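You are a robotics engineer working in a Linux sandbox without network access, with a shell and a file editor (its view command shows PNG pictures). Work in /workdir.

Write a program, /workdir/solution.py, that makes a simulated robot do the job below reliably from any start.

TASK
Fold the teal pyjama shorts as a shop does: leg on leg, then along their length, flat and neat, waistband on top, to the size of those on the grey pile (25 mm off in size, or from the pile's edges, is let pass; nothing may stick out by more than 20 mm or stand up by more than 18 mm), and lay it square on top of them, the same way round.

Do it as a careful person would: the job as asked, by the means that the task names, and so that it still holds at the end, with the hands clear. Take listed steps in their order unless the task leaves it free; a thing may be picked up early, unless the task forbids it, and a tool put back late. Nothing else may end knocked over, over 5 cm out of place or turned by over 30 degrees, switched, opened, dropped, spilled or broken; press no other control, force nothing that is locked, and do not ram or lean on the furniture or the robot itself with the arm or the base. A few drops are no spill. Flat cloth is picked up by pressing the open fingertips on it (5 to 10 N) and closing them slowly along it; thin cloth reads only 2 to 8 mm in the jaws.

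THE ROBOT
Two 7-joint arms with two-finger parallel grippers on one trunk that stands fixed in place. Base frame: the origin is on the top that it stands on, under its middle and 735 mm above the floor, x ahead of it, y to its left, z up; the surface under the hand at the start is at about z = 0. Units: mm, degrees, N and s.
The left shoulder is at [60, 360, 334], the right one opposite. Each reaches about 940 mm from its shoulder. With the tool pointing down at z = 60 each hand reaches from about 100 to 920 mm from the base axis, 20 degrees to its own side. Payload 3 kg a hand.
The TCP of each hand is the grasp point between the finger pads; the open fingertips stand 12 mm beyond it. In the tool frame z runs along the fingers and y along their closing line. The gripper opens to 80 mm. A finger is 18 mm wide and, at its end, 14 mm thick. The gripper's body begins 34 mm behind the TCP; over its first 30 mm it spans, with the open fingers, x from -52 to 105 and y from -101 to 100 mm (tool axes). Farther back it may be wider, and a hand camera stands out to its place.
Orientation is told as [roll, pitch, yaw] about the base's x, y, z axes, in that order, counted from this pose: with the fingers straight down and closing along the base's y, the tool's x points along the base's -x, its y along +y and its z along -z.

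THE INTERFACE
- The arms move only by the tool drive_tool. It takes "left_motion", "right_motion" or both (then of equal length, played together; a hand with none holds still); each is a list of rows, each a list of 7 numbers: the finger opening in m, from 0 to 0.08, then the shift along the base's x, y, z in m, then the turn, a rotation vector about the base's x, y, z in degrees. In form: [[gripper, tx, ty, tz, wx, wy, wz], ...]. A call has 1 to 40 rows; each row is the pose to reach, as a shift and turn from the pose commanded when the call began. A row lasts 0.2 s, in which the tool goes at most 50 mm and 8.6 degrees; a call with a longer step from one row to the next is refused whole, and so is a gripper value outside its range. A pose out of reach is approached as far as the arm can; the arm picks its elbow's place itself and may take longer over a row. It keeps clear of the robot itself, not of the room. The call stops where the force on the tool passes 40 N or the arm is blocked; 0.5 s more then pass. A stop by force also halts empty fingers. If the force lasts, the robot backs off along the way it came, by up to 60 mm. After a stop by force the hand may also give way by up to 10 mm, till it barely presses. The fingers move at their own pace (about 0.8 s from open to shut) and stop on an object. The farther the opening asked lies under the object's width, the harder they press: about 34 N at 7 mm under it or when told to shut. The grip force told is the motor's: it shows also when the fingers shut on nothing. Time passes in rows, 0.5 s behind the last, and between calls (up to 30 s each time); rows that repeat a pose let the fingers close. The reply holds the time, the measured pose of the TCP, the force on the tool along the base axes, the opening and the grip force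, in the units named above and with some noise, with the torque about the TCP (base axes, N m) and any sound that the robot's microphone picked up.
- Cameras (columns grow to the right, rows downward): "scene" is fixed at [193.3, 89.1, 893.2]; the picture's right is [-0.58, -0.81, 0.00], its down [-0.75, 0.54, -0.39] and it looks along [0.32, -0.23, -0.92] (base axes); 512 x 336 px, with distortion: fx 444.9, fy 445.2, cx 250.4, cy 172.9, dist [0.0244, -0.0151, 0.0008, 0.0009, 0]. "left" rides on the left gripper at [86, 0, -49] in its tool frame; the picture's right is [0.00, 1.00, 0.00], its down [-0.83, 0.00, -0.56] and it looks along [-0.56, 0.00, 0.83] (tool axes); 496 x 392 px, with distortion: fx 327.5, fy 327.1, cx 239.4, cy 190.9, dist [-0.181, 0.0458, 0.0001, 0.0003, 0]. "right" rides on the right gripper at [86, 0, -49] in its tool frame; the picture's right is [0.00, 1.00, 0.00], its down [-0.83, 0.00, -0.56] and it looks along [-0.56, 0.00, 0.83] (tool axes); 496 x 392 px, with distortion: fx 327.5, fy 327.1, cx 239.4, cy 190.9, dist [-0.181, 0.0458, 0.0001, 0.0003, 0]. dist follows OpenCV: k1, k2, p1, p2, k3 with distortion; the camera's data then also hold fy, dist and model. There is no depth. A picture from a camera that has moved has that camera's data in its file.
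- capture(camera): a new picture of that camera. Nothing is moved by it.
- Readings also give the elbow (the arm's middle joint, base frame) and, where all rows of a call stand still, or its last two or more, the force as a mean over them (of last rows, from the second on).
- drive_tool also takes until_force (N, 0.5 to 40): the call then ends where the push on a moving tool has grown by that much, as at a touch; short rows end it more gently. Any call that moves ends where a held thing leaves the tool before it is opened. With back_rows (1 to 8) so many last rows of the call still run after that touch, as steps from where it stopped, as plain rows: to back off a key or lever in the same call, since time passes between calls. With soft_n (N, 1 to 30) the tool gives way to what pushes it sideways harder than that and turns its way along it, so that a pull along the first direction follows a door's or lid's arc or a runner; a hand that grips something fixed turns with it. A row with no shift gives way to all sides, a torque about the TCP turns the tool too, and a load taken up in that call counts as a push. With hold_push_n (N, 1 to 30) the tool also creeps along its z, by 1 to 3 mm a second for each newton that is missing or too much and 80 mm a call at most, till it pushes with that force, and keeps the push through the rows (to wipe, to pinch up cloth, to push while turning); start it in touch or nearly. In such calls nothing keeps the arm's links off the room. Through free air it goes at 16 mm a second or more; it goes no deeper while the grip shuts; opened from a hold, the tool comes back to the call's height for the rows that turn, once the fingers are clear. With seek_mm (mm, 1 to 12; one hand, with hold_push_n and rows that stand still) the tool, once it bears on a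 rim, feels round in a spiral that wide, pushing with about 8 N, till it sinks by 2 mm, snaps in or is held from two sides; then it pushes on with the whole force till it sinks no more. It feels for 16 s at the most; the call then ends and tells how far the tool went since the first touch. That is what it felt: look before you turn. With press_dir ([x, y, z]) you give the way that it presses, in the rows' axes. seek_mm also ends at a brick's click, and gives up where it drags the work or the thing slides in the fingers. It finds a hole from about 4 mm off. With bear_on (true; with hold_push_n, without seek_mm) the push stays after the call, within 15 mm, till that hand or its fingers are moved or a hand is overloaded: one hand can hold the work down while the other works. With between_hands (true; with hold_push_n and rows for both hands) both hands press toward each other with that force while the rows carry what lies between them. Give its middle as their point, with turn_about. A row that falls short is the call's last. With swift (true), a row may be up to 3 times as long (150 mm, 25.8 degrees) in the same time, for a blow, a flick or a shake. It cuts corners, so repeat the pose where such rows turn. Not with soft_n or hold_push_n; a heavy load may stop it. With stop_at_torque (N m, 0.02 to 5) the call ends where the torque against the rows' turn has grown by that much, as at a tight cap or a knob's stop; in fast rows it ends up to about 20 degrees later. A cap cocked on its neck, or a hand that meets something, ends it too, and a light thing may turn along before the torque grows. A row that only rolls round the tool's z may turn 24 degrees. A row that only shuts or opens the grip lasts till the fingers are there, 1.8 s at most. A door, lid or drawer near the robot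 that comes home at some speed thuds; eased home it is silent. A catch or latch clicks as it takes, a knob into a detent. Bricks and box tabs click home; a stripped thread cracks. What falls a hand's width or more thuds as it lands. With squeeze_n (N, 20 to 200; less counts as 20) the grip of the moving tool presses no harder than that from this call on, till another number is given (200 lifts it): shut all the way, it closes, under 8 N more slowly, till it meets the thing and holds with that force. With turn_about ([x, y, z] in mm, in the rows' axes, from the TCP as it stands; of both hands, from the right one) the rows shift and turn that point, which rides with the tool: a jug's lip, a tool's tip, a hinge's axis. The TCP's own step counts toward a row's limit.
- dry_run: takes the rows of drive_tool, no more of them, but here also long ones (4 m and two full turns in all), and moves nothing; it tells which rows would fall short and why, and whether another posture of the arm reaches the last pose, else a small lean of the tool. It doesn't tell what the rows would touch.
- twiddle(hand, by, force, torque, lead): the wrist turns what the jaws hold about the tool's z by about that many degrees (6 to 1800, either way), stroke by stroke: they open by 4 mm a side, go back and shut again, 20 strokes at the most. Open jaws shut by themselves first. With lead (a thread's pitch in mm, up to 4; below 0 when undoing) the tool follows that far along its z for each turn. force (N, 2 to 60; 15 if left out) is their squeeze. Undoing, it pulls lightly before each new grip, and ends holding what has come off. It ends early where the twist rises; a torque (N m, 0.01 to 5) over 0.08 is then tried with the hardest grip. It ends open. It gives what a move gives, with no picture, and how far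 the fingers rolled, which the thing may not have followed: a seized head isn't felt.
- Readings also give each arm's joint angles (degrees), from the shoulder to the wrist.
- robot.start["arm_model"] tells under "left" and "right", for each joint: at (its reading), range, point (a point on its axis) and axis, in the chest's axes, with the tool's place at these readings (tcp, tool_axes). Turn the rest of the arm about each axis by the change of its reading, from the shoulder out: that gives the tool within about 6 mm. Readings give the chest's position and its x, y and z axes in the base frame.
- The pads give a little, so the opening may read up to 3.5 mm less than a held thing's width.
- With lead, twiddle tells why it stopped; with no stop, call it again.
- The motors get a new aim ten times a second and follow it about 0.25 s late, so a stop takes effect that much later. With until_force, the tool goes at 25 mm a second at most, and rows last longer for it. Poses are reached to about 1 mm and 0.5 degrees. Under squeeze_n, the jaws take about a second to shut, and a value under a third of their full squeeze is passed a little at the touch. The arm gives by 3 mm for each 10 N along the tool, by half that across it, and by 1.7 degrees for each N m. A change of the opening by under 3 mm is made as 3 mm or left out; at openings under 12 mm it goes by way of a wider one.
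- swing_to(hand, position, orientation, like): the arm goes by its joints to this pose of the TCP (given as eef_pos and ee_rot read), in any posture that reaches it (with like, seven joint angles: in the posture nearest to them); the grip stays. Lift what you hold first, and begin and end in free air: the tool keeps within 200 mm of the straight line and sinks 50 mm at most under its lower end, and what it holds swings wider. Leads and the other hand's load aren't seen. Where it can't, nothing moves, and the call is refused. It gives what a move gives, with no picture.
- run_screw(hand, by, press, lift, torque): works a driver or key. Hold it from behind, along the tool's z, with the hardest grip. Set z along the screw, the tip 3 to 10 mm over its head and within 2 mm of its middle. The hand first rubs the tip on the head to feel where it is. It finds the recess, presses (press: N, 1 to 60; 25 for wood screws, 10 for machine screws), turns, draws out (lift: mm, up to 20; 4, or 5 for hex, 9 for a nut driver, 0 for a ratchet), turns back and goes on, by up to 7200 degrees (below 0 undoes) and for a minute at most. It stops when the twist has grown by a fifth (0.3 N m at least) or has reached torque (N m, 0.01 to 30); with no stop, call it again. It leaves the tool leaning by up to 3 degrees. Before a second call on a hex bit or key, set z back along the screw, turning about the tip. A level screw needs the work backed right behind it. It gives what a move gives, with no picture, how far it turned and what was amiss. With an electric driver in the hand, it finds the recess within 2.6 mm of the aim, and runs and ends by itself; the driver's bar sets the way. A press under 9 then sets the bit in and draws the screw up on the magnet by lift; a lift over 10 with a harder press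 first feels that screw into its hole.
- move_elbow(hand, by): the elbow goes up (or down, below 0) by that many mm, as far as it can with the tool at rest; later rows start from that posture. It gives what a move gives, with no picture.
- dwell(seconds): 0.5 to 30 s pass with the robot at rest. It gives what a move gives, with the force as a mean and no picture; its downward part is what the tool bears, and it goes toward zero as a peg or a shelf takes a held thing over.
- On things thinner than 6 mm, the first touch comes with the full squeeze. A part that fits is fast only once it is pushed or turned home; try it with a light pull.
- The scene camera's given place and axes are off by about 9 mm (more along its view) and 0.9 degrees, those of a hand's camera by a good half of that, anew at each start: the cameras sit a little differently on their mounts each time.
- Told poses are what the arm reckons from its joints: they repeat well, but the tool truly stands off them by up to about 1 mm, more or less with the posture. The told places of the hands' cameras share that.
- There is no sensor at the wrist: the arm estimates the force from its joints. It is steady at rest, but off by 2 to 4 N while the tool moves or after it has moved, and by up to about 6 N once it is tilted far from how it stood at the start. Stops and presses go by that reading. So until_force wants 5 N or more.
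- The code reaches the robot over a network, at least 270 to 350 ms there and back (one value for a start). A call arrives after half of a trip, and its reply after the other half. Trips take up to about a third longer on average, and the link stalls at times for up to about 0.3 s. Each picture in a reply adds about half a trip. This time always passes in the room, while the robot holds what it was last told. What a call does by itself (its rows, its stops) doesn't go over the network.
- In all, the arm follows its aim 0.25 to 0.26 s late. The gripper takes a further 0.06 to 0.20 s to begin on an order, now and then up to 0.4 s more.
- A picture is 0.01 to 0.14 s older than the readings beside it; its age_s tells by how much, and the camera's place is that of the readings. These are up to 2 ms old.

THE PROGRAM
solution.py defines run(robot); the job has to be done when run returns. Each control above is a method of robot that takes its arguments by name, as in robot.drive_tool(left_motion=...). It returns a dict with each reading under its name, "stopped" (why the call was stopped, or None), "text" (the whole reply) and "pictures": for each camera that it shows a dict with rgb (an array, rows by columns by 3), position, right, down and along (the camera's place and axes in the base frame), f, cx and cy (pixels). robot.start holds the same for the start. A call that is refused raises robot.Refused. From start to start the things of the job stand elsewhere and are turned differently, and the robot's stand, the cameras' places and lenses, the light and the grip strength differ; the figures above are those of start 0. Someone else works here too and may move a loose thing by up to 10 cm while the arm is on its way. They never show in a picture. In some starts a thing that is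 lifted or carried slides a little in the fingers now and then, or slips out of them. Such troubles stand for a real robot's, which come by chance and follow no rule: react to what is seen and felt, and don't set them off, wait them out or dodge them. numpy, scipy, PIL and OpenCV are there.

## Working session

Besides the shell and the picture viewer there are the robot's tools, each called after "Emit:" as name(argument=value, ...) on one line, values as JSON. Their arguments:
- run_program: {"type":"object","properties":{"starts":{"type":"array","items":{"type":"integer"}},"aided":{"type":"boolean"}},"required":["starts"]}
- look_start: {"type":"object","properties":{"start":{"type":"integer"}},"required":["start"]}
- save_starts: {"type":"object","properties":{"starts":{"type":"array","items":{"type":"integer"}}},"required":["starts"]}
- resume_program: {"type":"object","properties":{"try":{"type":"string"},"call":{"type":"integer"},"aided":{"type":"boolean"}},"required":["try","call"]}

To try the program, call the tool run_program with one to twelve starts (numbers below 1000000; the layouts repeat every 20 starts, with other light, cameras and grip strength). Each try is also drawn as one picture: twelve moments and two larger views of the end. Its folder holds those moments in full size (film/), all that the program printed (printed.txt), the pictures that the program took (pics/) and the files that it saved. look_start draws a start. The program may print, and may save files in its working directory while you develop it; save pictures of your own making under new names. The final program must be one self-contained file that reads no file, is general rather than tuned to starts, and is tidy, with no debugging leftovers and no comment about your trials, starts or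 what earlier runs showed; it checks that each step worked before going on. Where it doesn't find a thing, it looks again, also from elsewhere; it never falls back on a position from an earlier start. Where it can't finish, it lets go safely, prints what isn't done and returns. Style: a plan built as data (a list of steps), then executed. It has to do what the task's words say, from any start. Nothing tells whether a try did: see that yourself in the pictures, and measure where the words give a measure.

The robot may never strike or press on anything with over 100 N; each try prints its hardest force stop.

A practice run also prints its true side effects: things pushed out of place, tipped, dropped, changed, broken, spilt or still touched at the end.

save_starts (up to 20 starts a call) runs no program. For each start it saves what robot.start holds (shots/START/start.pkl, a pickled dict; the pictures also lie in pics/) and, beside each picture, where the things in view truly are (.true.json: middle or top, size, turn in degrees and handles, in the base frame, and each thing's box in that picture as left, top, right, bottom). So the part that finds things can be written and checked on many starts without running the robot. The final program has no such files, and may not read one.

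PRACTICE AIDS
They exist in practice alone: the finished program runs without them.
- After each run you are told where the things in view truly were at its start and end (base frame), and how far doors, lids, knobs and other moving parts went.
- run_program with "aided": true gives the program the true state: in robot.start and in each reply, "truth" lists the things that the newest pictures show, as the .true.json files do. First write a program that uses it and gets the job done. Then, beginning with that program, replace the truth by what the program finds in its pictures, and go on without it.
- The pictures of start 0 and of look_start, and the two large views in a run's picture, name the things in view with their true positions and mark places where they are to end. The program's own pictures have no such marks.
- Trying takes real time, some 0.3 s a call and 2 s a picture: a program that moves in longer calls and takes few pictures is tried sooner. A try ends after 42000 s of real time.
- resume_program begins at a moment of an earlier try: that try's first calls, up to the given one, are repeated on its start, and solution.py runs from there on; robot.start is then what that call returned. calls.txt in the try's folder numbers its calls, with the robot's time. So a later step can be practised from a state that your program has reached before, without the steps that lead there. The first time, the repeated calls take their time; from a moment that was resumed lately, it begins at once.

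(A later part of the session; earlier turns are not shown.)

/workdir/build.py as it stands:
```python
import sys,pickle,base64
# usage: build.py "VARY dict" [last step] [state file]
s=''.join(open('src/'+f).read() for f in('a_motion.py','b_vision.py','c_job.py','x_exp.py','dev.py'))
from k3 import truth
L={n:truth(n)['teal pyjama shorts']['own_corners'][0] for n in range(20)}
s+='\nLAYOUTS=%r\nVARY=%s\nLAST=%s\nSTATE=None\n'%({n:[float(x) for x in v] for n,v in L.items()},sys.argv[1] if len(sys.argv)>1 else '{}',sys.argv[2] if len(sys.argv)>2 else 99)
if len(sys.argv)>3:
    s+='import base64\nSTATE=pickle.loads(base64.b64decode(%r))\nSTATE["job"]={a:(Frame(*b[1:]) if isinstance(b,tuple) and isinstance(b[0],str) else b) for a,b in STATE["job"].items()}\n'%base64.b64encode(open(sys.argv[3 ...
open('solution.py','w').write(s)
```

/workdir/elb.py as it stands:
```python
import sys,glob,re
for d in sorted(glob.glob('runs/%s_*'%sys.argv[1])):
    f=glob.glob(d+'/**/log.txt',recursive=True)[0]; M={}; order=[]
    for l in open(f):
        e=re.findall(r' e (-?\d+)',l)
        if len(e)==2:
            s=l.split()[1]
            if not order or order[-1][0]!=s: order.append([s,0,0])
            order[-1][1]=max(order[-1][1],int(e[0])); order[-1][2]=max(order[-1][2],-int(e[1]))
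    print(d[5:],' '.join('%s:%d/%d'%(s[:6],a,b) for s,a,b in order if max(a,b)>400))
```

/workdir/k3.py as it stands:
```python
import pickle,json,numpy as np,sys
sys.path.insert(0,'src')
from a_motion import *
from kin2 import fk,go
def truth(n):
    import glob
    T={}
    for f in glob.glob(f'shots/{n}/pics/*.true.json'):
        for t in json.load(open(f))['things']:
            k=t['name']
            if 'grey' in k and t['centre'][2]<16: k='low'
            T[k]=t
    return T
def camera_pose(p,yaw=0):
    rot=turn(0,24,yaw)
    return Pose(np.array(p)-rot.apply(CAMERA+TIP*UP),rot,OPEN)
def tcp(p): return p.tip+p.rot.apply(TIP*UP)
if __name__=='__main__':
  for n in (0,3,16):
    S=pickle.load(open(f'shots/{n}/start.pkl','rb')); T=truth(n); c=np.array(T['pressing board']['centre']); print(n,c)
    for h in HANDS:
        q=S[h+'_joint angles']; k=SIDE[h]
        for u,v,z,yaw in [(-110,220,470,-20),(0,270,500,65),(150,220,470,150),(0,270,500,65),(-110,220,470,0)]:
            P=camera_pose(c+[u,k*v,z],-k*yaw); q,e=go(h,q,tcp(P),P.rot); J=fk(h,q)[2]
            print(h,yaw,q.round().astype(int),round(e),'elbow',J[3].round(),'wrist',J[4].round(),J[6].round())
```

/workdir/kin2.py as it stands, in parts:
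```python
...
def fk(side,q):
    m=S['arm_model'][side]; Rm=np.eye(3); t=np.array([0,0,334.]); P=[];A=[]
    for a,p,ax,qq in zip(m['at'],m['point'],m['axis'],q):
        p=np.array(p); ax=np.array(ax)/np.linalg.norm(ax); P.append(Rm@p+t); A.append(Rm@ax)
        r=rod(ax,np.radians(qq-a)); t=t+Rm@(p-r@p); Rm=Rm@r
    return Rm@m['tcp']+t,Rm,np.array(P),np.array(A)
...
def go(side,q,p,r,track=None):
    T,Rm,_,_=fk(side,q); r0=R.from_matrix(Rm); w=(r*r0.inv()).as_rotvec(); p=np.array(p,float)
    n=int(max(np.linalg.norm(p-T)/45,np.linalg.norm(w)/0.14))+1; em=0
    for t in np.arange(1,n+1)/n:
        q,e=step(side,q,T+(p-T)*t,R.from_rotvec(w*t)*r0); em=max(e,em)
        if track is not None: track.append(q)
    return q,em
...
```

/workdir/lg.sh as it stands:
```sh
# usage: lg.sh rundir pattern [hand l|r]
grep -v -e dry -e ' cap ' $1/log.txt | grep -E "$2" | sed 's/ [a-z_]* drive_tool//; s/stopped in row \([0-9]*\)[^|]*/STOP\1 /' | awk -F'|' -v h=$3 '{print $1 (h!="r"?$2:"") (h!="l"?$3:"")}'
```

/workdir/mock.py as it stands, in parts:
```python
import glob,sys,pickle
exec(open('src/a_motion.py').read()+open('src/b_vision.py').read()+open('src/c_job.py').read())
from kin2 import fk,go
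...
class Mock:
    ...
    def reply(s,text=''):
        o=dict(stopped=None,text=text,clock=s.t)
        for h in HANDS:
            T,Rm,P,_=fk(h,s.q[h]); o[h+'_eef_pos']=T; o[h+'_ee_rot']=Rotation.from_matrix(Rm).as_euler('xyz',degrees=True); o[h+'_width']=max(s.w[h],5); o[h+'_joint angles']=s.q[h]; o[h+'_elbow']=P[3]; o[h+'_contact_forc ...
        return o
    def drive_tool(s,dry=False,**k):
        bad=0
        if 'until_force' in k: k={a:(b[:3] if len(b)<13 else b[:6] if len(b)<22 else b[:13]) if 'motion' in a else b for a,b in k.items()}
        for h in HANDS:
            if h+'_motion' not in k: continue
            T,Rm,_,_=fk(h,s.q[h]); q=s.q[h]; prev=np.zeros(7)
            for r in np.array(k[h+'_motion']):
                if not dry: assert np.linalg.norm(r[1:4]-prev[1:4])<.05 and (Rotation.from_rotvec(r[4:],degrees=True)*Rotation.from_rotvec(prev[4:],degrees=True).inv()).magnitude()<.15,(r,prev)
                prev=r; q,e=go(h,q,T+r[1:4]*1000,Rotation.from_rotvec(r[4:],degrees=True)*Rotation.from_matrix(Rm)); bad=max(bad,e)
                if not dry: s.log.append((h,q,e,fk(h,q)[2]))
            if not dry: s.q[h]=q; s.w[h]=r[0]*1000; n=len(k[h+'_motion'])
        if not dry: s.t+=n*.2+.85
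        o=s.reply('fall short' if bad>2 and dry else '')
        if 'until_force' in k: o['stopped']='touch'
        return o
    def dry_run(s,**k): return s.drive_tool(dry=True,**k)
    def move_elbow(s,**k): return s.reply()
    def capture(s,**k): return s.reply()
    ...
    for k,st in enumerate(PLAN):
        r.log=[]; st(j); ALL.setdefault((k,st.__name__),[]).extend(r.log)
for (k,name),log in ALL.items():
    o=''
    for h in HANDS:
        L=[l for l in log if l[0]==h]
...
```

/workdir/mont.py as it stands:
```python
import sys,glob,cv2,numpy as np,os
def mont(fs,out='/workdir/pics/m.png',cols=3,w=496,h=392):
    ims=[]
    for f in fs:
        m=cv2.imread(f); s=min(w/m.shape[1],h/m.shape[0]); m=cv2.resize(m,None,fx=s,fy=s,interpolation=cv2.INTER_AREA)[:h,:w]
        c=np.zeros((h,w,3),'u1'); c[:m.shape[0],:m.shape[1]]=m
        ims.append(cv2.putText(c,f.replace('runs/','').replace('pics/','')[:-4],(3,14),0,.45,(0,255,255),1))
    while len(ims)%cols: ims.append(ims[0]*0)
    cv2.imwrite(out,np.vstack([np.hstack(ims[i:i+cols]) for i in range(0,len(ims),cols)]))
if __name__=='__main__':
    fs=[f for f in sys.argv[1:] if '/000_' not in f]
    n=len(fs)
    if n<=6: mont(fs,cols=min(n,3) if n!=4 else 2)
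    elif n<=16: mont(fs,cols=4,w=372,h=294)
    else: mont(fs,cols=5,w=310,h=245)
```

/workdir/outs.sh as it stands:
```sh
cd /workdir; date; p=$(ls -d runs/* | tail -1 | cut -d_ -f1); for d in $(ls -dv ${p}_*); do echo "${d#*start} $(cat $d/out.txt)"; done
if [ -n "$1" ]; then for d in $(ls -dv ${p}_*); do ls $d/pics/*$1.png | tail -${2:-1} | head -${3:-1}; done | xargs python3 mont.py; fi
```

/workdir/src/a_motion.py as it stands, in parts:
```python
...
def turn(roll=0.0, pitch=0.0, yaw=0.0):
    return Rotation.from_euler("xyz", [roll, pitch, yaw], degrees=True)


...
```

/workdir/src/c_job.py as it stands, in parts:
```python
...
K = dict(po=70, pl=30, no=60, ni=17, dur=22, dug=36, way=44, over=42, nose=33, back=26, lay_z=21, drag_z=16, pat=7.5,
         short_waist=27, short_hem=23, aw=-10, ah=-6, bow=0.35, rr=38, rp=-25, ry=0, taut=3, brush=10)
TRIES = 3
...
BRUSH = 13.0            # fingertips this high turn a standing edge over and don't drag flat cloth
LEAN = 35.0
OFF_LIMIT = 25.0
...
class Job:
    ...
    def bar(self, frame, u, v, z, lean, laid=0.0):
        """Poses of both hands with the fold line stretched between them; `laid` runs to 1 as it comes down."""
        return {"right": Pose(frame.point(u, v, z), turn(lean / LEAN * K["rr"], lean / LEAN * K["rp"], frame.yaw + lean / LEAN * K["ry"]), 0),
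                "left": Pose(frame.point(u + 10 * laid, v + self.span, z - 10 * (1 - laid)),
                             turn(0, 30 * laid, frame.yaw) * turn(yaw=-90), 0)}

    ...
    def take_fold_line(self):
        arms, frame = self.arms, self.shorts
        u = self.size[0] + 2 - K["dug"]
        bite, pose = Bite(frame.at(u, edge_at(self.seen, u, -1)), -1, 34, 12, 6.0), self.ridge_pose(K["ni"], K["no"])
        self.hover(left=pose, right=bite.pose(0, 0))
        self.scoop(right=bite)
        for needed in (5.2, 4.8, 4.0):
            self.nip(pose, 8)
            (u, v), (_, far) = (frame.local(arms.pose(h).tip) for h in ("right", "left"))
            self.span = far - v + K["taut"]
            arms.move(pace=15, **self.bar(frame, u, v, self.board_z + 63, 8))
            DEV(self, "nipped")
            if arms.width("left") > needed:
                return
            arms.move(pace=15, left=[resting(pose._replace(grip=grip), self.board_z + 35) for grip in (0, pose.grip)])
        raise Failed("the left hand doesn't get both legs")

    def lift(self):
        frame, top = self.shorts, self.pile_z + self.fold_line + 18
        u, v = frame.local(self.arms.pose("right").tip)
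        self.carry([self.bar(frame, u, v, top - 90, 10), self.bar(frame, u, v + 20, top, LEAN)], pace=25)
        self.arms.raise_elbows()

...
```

```bash
cd /workdir && python3 - <<'E'
s=open('mock.py').read()
s=s.replace("bad=max(bad,e)\n","bad=max(bad,e); s.why=(h,q.round(),e) if e>2 else getattr(s,'why',0)\n")
s=s.replace("r.log=[]; st(j);","r.log=[]\n        try: st(j)\n        except Failed as e: print(n,e,r.why,r.q); break\n       ")
s=s.replace("    def move_elbow(s,**k): return s.reply()","""    def move_elbow(s,hand,by):
        T,Rm,_,_=fk(hand,s.q[hand])
        for i in range(25):
            q=s.q[hand].copy(); q[2]*=.85; q,e=go(hand,q,T,Rotation.from_matrix(Rm))
            if e<1: s.q[hand]=q
        return s.reply()""")
open('mock.py','w').write(s)
E
python3 mock.py "range(20)" | cut -c1-190 ; grep -o -e 'D [0-9]* [-0-9]* ' -e skip mock.txt | tr -d '\n'
```

```text
find_shorts     | l err 0 ey 363 lim j4 38 j6 55 | r err 0 ey 391 lim j4 24 j6 48
find_pile       | l err 0 ey 380 lim j4 46 j6 58
feel_pile       | l err 0 ey 397 lim j4 17 j6 10
raise_ridge     | l err 0 ey 390 lim j4 15 j6 6 | r err 0 ey 385 lim j4 40 j6 50
pinch_corners   | l err 0 ey 337 lim j4 16 j6 23 | r err 0 ey 367 lim j4 45 j6 23
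fold_legs       | l err 84 ey 403 lim j4 0 j6 -8 | r err 0 ey 355 lim j2 21 j6 -3
smooth_edge     | l err 0 ey 459 lim j4 2 j6 7 | r err 0 ey 355 lim j4 30 j6 9
check_half      | l err 0 ey 412 lim j1 22 j6 33 | r err 0 ey 396 lim j4 45 j6 40
find_pile       | l err 0 ey 586 lim j3 18 j6 76
take_fold_line  | l err 0 ey 497 lim j1 2 j6 7 | r err 0 ey 393 lim j4 24 j6 3
lift            | l err 0 ey 530 lim j1 12 j6 14 | r err 0 ey 462 lim j4 15 j6 0
lay             | l err 0 ey 556 lim j3 0 j6 49 | r err 0 ey 412 lim j7 5 j6 -11
draw_home       | l err 4 ey 545 lim j3 8 j6 71 | r err 0 ey 486 lim j6 16 j6 -17
check_pile      | l err 0 ey 505 lim j3 7 j6 92
pat_folds       | l err 0 ey 521 lim j3 0 j6 4
pat_seams       | l err 0 ey 553 lim j4 1 j6 6
check_pile      | l err 0 ey 457 lim j4 4 j6 24
D 0 -26 skip
```

```bash
cd /workdir && python3 elb.py 036; python3 elb.py 037; python3 elb.py 038; sh lg.sh runs/038_start32 'lay|draw' r | cut -c1-75;  grep -o -e 'D [0-9]* [-0-9]*' -e skip mock.txt | tr '\n' ' '
```

```text
036_start22 smooth:444/364 check_:444/367
036_start25 fold_l:407/321 smooth:408/354
036_start27 
036_start29 
036_start31 
036_start32 
037_start22 lay:428/180 draw_h:462/335 pat_fo:408/335 pat_se:431/335 stereo:410/235
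038_start32 lay:446/181 draw_h:466/338 pat_fo:423/338 pat_se:469/338 check_:402/338 side:402/238 stereo:447/238
8 t 194.7   r 332 323 330.9 r 38 -25 6 f 3 3 -2 w 9.0 e -180
9 lay dwell t 196.5   r 332 323 331.4 r 38 -25 6 f 3 4 -2 w 9.0 e -181
10 t 202.3   r 599 353 63.1 r 38 -25 6 f 0 2 -1 w 8.6 e -106
12 t 204.3   r 601 341 66.7 r 38 -25 6 f 2 2 -1 w 36.4 e -111
13 t 205.9   r 606 289 104.6 r 38 -25 6 f 1 3 -2 w 36.4 e -146
14 t 207.7   r 606 289 104.8 r 38 -25 6 f 1 3 -2 w 36.4 e -145
15 t 209.2   r 606 289 104.7 r 38 -25 6 f 1 3 -2 w 36.4 e -145
16 t 210.8   r 606 289 104.8 r 38 -25 6 f 1 3 -1 w 36.4 e -145
17 t 214.2   r 512 -160 261.7 r 0 0 0 f 2 1 -3 w 79.9 e -338
D 40 -26 D 0 -26 D 56 -26 D 40 -26 D 24 -26 D 64 -26 D 40 -26 D 16 -26 D 0 -26 D 56 -26 D 64 -26 D 32 -26 D 48 -26 D 0 -26 D 72 -26 D 40 -26 D 0 -26 D 48 -26 D 8 -26 D 0 -26 skip 
```

```bash
cd /workdir && python3 - <<'E'
s=open('src/c_job.py').read()
s=s.replace('turn(lean / LEAN * K["rr"], lean / LEAN * K["rp"], frame.yaw + lean / LEAN * K["ry"]), 0),','turn(*lean, frame.yaw), 0),')
s=s.replace("LEAN = 35.0","LEAN = (38.0, -25.0)    # the right hand's roll and pitch over the pile")
s=s.replace("self.board_z + 63, 8)","self.board_z + 63, (8, 0))").replace("top - 90, 10), self.bar(frame, u, v + 20, top, LEAN)","top - 90, (10, 0)), self.bar(frame, u, v + 20, top, (35, -5))")
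s=s.replace(" rr=38, rp=-25, ry=0,","")
open('src/c_job.py','w').write(s)
E
python3 mock.py "[0,8]" | sed -n 11,13p;  python3 build.py "{}"
```

```text
lift            | l err 0 ey 427 lim j4 22 j6 18 | r err 0 ey 385 lim j4 26 j6 16
lay             | l err 0 ey 556 lim j4 12 j6 51 | r err 0 ey 384 lim j2 19 j6 -1
draw_home       | l err 0 ey 541 lim j1 22 j6 74 | r err 0 ey 346 lim j2 20 j6 -1
```

Emit:
run_program(starts=[25,27,28,29,31,32,34,39], aided=true)

```text
start 25: the program ran to its end; ended at 324 s after 192 calls; force stops 0; side effects: none; picture: runs/039_start25/film.png
truly, at the start (base frame, mm): teal pyjama shorts middle [468.0, -31.0, 10.0], its own corners (two of the hem, then the upper outer ends) [[708.0, -347.0, 13.0], [704.0, 287.0, 13.0], [226.0, 166.0, 14.0], [228.0, -227.0, 18.0]], the middle of its top edge [226.0, -32.0, 9.0], 100% lying open; pressing board middle [466.0, -31.0, 4.0], turned 90.0 degrees; folded grey shorts middle [514.0, 519.0, 24.0], turned 94.0 degrees; folded grey shorts middle [521.0, 519.0, 8.0], turned 92.0 degrees
truly, at the end (base frame, mm): teal pyjama shorts middle [550.0, 508.0, 40.0], its own corners (two of the hem, then the upper outer ends) [[501.0, 649.0, 33.0], [469.0, 661.0, 43.0], [383.0, 550.0, 36.0], [396.0, 569.0, 44.0]], the middle of its top edge [397.0, 372.0, 48.0], 33% lying open; folded grey shorts middle [514.0, 519.0, 24.0], turned 94.0 degrees; folded grey shorts middle [521.0, 519.0, 8.0], turned 92.0 degrees; pressing board middle [466.0, -31.0, 4.0], turned 90.0 degrees

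start 27: the program ran to its end; ended at 323 s after 181 calls; force stops 0; side effects: none; picture: runs/039_start27/film.png
truly, at the start (base frame, mm): teal pyjama shorts middle [422.0, -32.0, 10.0], its own corners (two of the hem, then the upper outer ends) [[659.0, -350.0, 13.0], [662.0, 285.0, 13.0], [182.0, 168.0, 14.0], [181.0, -226.0, 18.0]], the middle of its top edge [181.0, -31.0, 9.0], 100% lying open; folded grey shorts middle [493.0, 493.0, 24.0], turned 91.0 degrees; folded grey shorts middle [501.0, 496.0, 8.0], turned 89.0 degrees
truly, at the end (base frame, mm): teal pyjama shorts middle [508.0, 474.0, 40.0], its own corners (two of the hem, then the upper outer ends) [[439.0, 629.0, 34.0], [417.0, 629.0, 40.0], [346.0, 524.0, 35.0], [358.0, 525.0, 49.0]], the middle of its top edge [363.0, 330.0, 42.0], 33% lying open; folded grey shorts middle [493.0, 493.0, 24.0], turned 91.0 degrees; folded grey shorts middle [501.0, 496.0, 8.0], turned 89.0 degrees; pressing board middle [421.0, -32.0, 4.0], turned 90.0 degrees

start 28: the program ran to its end; ended at 103 s after 50 calls; force stops 1, the hardest at 40 N; side effects: none; picture: runs/039_start28/film.png
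truly, at the start (base frame, mm): teal pyjama shorts middle [431.0, -106.0, 10.0], its own corners (two of the hem, then the upper outer ends) [[663.0, -428.0, 13.0], [676.0, 206.0, 13.0], [194.0, 97.0, 14.0], [187.0, -296.0, 18.0]], the middle of its top edge [190.0, -102.0, 9.0], 100% lying open; pressing board middle [430.0, -106.0, 4.0], turned 89.0 degrees
truly, at the end (base frame, mm): teal pyjama shorts middle [426.0, 35.0, 13.0], its own corners (two of the hem, then the upper outer ends) [[656.0, 189.0, 39.0], [641.0, 216.0, 16.0], [196.0, 98.0, 12.0], [185.0, 72.0, 27.0]], the middle of its top edge [190.0, -101.0, 10.0], 50% lying open; pressing board middle [430.0, -106.0, 4.0], turned 89.0 degrees

start 29: the program ran to its end; ended at 343 s after 184 calls; force stops 0; side effects: none; picture: runs/039_start29/film.png
truly, at the start (base frame, mm): teal pyjama shorts middle [437.0, -50.0, 10.0], its own corners (two of the hem, then the upper outer ends) [[679.0, -364.0, 13.0], [671.0, 270.0, 13.0], [193.0, 146.0, 14.0], [199.0, -248.0, 18.0]], the middle of its top edge [195.0, -53.0, 9.0], 100% lying open; pressing board middle [435.0, -50.0, 4.0], turned 91.0 degrees; folded grey shorts middle [502.0, 503.0, 24.0], turned 98.0 degrees; folded grey shorts middle [508.0, 500.0, 8.0], turned 96.0 degrees
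truly, at the end (base frame, mm): teal pyjama shorts middle [518.0, 485.0, 41.0], its own corners (two of the hem, then the upper outer ends) [[432.0, 629.0, 33.0], [398.0, 630.0, 31.0], [362.0, 531.0, 35.0], [367.0, 518.0, 48.0]], the middle of its top edge [389.0, 334.0, 37.0], 32% lying open; folded grey shorts middle [502.0, 503.0, 24.0], turned 98.0 degrees; folded grey shorts middle [508.0, 500.0, 8.0], turned 96.0 degrees; pressing board middle [435.0, -50.0, 4.0], turned 91.0 degrees

start 31: the program ran to its end; ended at 337 s after 189 calls; force stops 0; side effects: none; picture: runs/039_start31/film.png
truly, at the start (base frame, mm): teal pyjama shorts middle [463.0, -47.0, 10.0], its own corners (two of the hem, then the upper outer ends) [[711.0, -357.0, 13.0], [691.0, 277.0, 13.0], [215.0, 144.0, 14.0], [228.0, -250.0, 18.0]], the middle of its top edge [221.0, -55.0, 9.0], 100% lying open; folded grey shorts middle [517.0, 510.0, 24.0], turned 87.0 degrees; folded grey shorts middle [525.0, 507.0, 8.0], turned 84.0 degrees; pressing board middle [461.0, -47.0, 4.0], turned 92.0 degrees
truly, at the end (base frame, mm): teal pyjama shorts middle [547.0, 500.0, 40.0], its own corners (two of the hem, then the upper outer ends) [[522.0, 669.0, 23.0], [478.0, 667.0, 42.0], [407.0, 571.0, 35.0], [404.0, 572.0, 48.0]], the middle of its top edge [386.0, 378.0, 44.0], 33% lying open; folded grey shorts middle [517.0, 510.0, 24.0], turned 87.0 degrees; folded grey shorts middle [525.0, 507.0, 8.0], turned 84.0 degrees; pressing board middle [461.0, -47.0, 4.0], turned 92.0 degrees

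start 32: the program ran to its end; ended at 317 s after 186 calls; force stops 0; side effects: none; picture: runs/039_start32/film.png
truly, at the start (base frame, mm): teal pyjama shorts middle [452.0, -59.0, 10.0], its own corners (two of the hem, then the upper outer ends) [[688.0, -378.0, 13.0], [692.0, 256.0, 13.0], [212.0, 141.0, 14.0], [210.0, -252.0, 18.0]], the middle of its top edge [210.0, -58.0, 9.0], 100% lying open; pressing board middle [450.0, -59.0, 4.0], turned 90.0 degrees; folded grey shorts middle [509.0, 495.0, 24.0], turned 97.0 degrees; folded grey shorts middle [515.0, 493.0, 8.0], turned 95.0 degrees
truly, at the end (base frame, mm): teal pyjama shorts middle [532.0, 479.0, 41.0], its own corners (two of the hem, then the upper outer ends) [[451.0, 625.0, 33.0], [440.0, 639.0, 43.0], [371.0, 517.0, 36.0], [380.0, 503.0, 49.0]], the middle of its top edge [403.0, 321.0, 37.0], 31% lying open; folded grey shorts middle [509.0, 495.0, 24.0], turned 97.0 degrees; folded grey shorts middle [515.0, 493.0, 8.0], turned 95.0 degrees; pressing board middle [450.0, -59.0, 4.0], turned 90.0 degrees

start 34: the program ran to its end; ended at 344 s after 192 calls; force stops 0; side effects: none; picture: runs/039_start34/film.png
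truly, at the start (base frame, mm): teal pyjama shorts middle [443.0, -54.0, 10.0], its own corners (two of the hem, then the upper outer ends) [[661.0, -386.0, 13.0], [700.0, 248.0, 13.0], [214.0, 159.0, 14.0], [190.0, -234.0, 18.0]], the middle of its top edge [201.0, -39.0, 9.0], 100% lying open; pressing board middle [441.0, -54.0, 4.0], turned 86.0 degrees; folded grey shorts middle [532.0, 526.0, 24.0], turned 92.0 degrees; folded grey shorts middle [540.0, 527.0, 8.0], turned 90.0 degrees
truly, at the end (base frame, mm): teal pyjama shorts middle [566.0, 514.0, 40.0], its own corners (two of the hem, then the upper outer ends) [[517.0, 670.0, 33.0], [477.0, 678.0, 45.0], [410.0, 559.0, 35.0], [419.0, 565.0, 51.0]], the middle of its top edge [424.0, 368.0, 44.0], 33% lying open; folded grey shorts middle [533.0, 526.0, 24.0], turned 92.0 degrees; folded grey shorts middle [540.0, 527.0, 8.0], turned 90.0 degrees; pressing board middle [441.0, -54.0, 4.0], turned 86.0 degrees

start 39: the program ran to its end; ended at 315 s after 178 calls; force stops 0; side effects: none; picture: runs/039_start39/film.png
truly, at the start (base frame, mm): teal pyjama shorts middle [446.0, -43.0, 10.0], its own corners (two of the hem, then the upper outer ends) [[691.0, -355.0, 13.0], [677.0, 279.0, 13.0], [201.0, 150.0, 14.0], [210.0, -243.0, 18.0]], the middle of its top edge [205.0, -48.0, 9.0], 100% lying open; pressing board middle [444.0, -43.0, 4.0], turned 91.0 degrees; folded grey shorts middle [465.0, 494.0, 24.0], turned 84.0 degrees; folded grey shorts middle [472.0, 488.0, 8.0], turned 82.0 degrees
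truly, at the end (base frame, mm): teal pyjama shorts middle [483.0, 481.0, 40.0], its own corners (two of the hem, then the upper outer ends) [[442.0, 666.0, 25.0], [431.0, 653.0, 42.0], [335.0, 546.0, 35.0], [341.0, 548.0, 49.0]], the middle of its top edge [323.0, 355.0, 45.0], 32% lying open; folded grey shorts middle [465.0, 494.0, 24.0], turned 84.0 degrees; pressing board middle [444.0, -43.0, 4.0], turned 91.0 degrees; folded grey shorts middle [472.0, 488.0, 8.0], turned 82.0 degrees
```

```bash
cd /workdir && bash outs.sh; python3 hm.py 039
```

```text
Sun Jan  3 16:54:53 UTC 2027
25  sym0.5 size 277,314 hv3 w 2.1 hv5 hv2 pinc 35 8.1 2.3 -30 -20 F 463,304 445,323 -1,199 -10,177 fold -3,12
  half 66 459,312 442,323 -1,199 -10,180 fold -0,14
 size 276,313 hv11 hv1 w 4.6 w 6.9 take 86 6.9 8.5 D 56 -26 lay 100 6.9 8.3 n 15,18 n 15,18
  pile 110 box 1,12 302,305 c 133,290 96,303 9,199 21,217 n 7,23 top 70.0 top 60.0 top 59.0 top 57.0
  pile 178 box 7,11 304,306 z 33,43,36,44,48 n 12,19 top 57.0
27  sym0.6 size 276,309 hv3 w 2.4 hv5 hv4 pinc 35 8.2 2.2 -30 -32 F 458,307 444,325 -1,201 -13,174 fold -3,13
  half 65 452,324 440,324 -1,201 -14,179 fold 1,15
 size 276,308 hv12 hv3 w 5.4 take 80 5.4 3.9 D 16 -26 lay 89 5.4 3.9 n 6,0 n 6,0
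  pile 99 box -7,1 281,294 c 88,292 62,293 -10,190 1,192 n -0,1 top 70.0 top 59.0 top 57.0 top 56.0
  pile 167 box -6,-2 289,295 z 34,40,35,49,42 n 5,-4 top 54.0
28  sym0.6 size 277,311 hv3 w 2.2 hv2 hv5 pinc 37 7.8 2.5 -30 -32  REACH 50 smooth_edge 
left hand row 4 (row 4: joint 5, 6 at its end (1 is at the shoulder); sh
 EXC smooth_edge 50 Failed('a pose is out of reach') [785, 636, 737, 440, 420, 158, 153]
29  sym0.7 size 278,313 hv3 w 2.5 hv4 hv3 pinc 35 8.5 3.5 -30 -32 F 464,284 461,320 6,201 -10,174 fold -5,10
  half 65 462,301 461,320 6,201 -11,179 fold -2,12
 size 276,312 hv3 hv4 w 6.3 take 79 6.3 5.0 D 48 -26 lay 92 6.2 5.3 n 16,5 n 16,5
  pile 102 box -4,6 279,295 c 84,293 52,298 1,204 -0,194 n 0,8 top 76.0 top 66.0 top 64.0 top 61.0
  pile 170 box 1,7 284,296 z 33,31,35,48,37 n 3,7 top 62.0
31  sym0.6 size 277,311 hv5 w 2.6 hv6 hv4 pinc 35 7.9 6.0 -30 -32  REACH 43 fold_legs 
left hand row 1 (row 1: joint 1, 4 at its end (1 is at the shoulder); sh
 F 461,312 459,322 17,207 -11,177 fold -0,17
  half 66 449,345 457,323 17,207 -12,184 fold 3,20
 size 276,310 hv3 hv1 w 4.3 w 7.2 take 86 7.2 3.8 D 24 -26 lay 97 7.2 3.8 n 13,26 n 13,26
  pile 107 box 3,10 301,327 c 131,319 86,313 24,214 22,215 n 11,25 top 68.0 top 61.0 top 58.0 top 54.0
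  pile 175 box 11,12 303,327 z 23,42,35,48,44 n 18,19 top 54.0
32  sym0.6 size 277,312 hv4 w 2.9 hv5 hv1 pinc 36 8.6 4.0 -30 -32 F 459,294 446,325 5,202 -11,172 fold -4,11
  half 66 453,324 440,325 5,202 -11,179 fold 0,13
 size 276,311 hv8 hv3 w 6.8 take 81 6.8 4.0 D 40 -26 lay 93 6.8 4.0 n 13,4 n 13,4
  pile 103 box 2,3 281,307 c 93,294 83,309 2,197 4,188 n 7,2 top 77.0 top 67.0 top 64.0 top 63.0
  pile 171 box 5,0 287,308 z 33,43,36,49,37 n 11,-1 top 59.0
34  sym0.6 size 276,313 hv2 w 2.3 hv2 hv3 pinc 35 8.0 2.7 -30 -32 F 466,292 457,321 5,201 -9,174 fold -4,11
  half 65 456,323 456,322 5,201 -11,180 fold -2,16
 size 276,312 hv15 hv2 w 4.9 w 6.8 take 85 6.8 3.8 D 64 -26 lay 100 6.8 3.8 n 26,17 n 26,17
  pile 110 box 11,9 302,316 c 125,302 84,312 14,197 23,205 n 19,11 top 68.0 top 58.0 top 59.0 top 59.0
  pile 178 box 14,5 302,318 z 33,45,35,51,44 n 25,4 top 55.0
39  sym0.7 size 278,313 hv1 w 3.3 hv3 hv4 pinc 36 7.9 4.6 -30 -32 F 466,281 445,326 5,202 -5,180 fold 4,17
  half 66 450,348 441,327 5,202 -5,190 fold 8,18
 size 277,311 hv7 hv3 w 6.8 take 80 6.8 4.2 D 0 -26 lay 87 6.6 3.7 n 14,7 n 14,7
  pile 97 box 2,6 281,325 c 96,327 86,312 4,196 8,195 n 13,8 top 72.0 top 58.0 top 57.0 skip 35 top 57.0
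  pile 164 box 2,4 281,325 z 25,42,35,49,45 n 13,5 top 54.0
```

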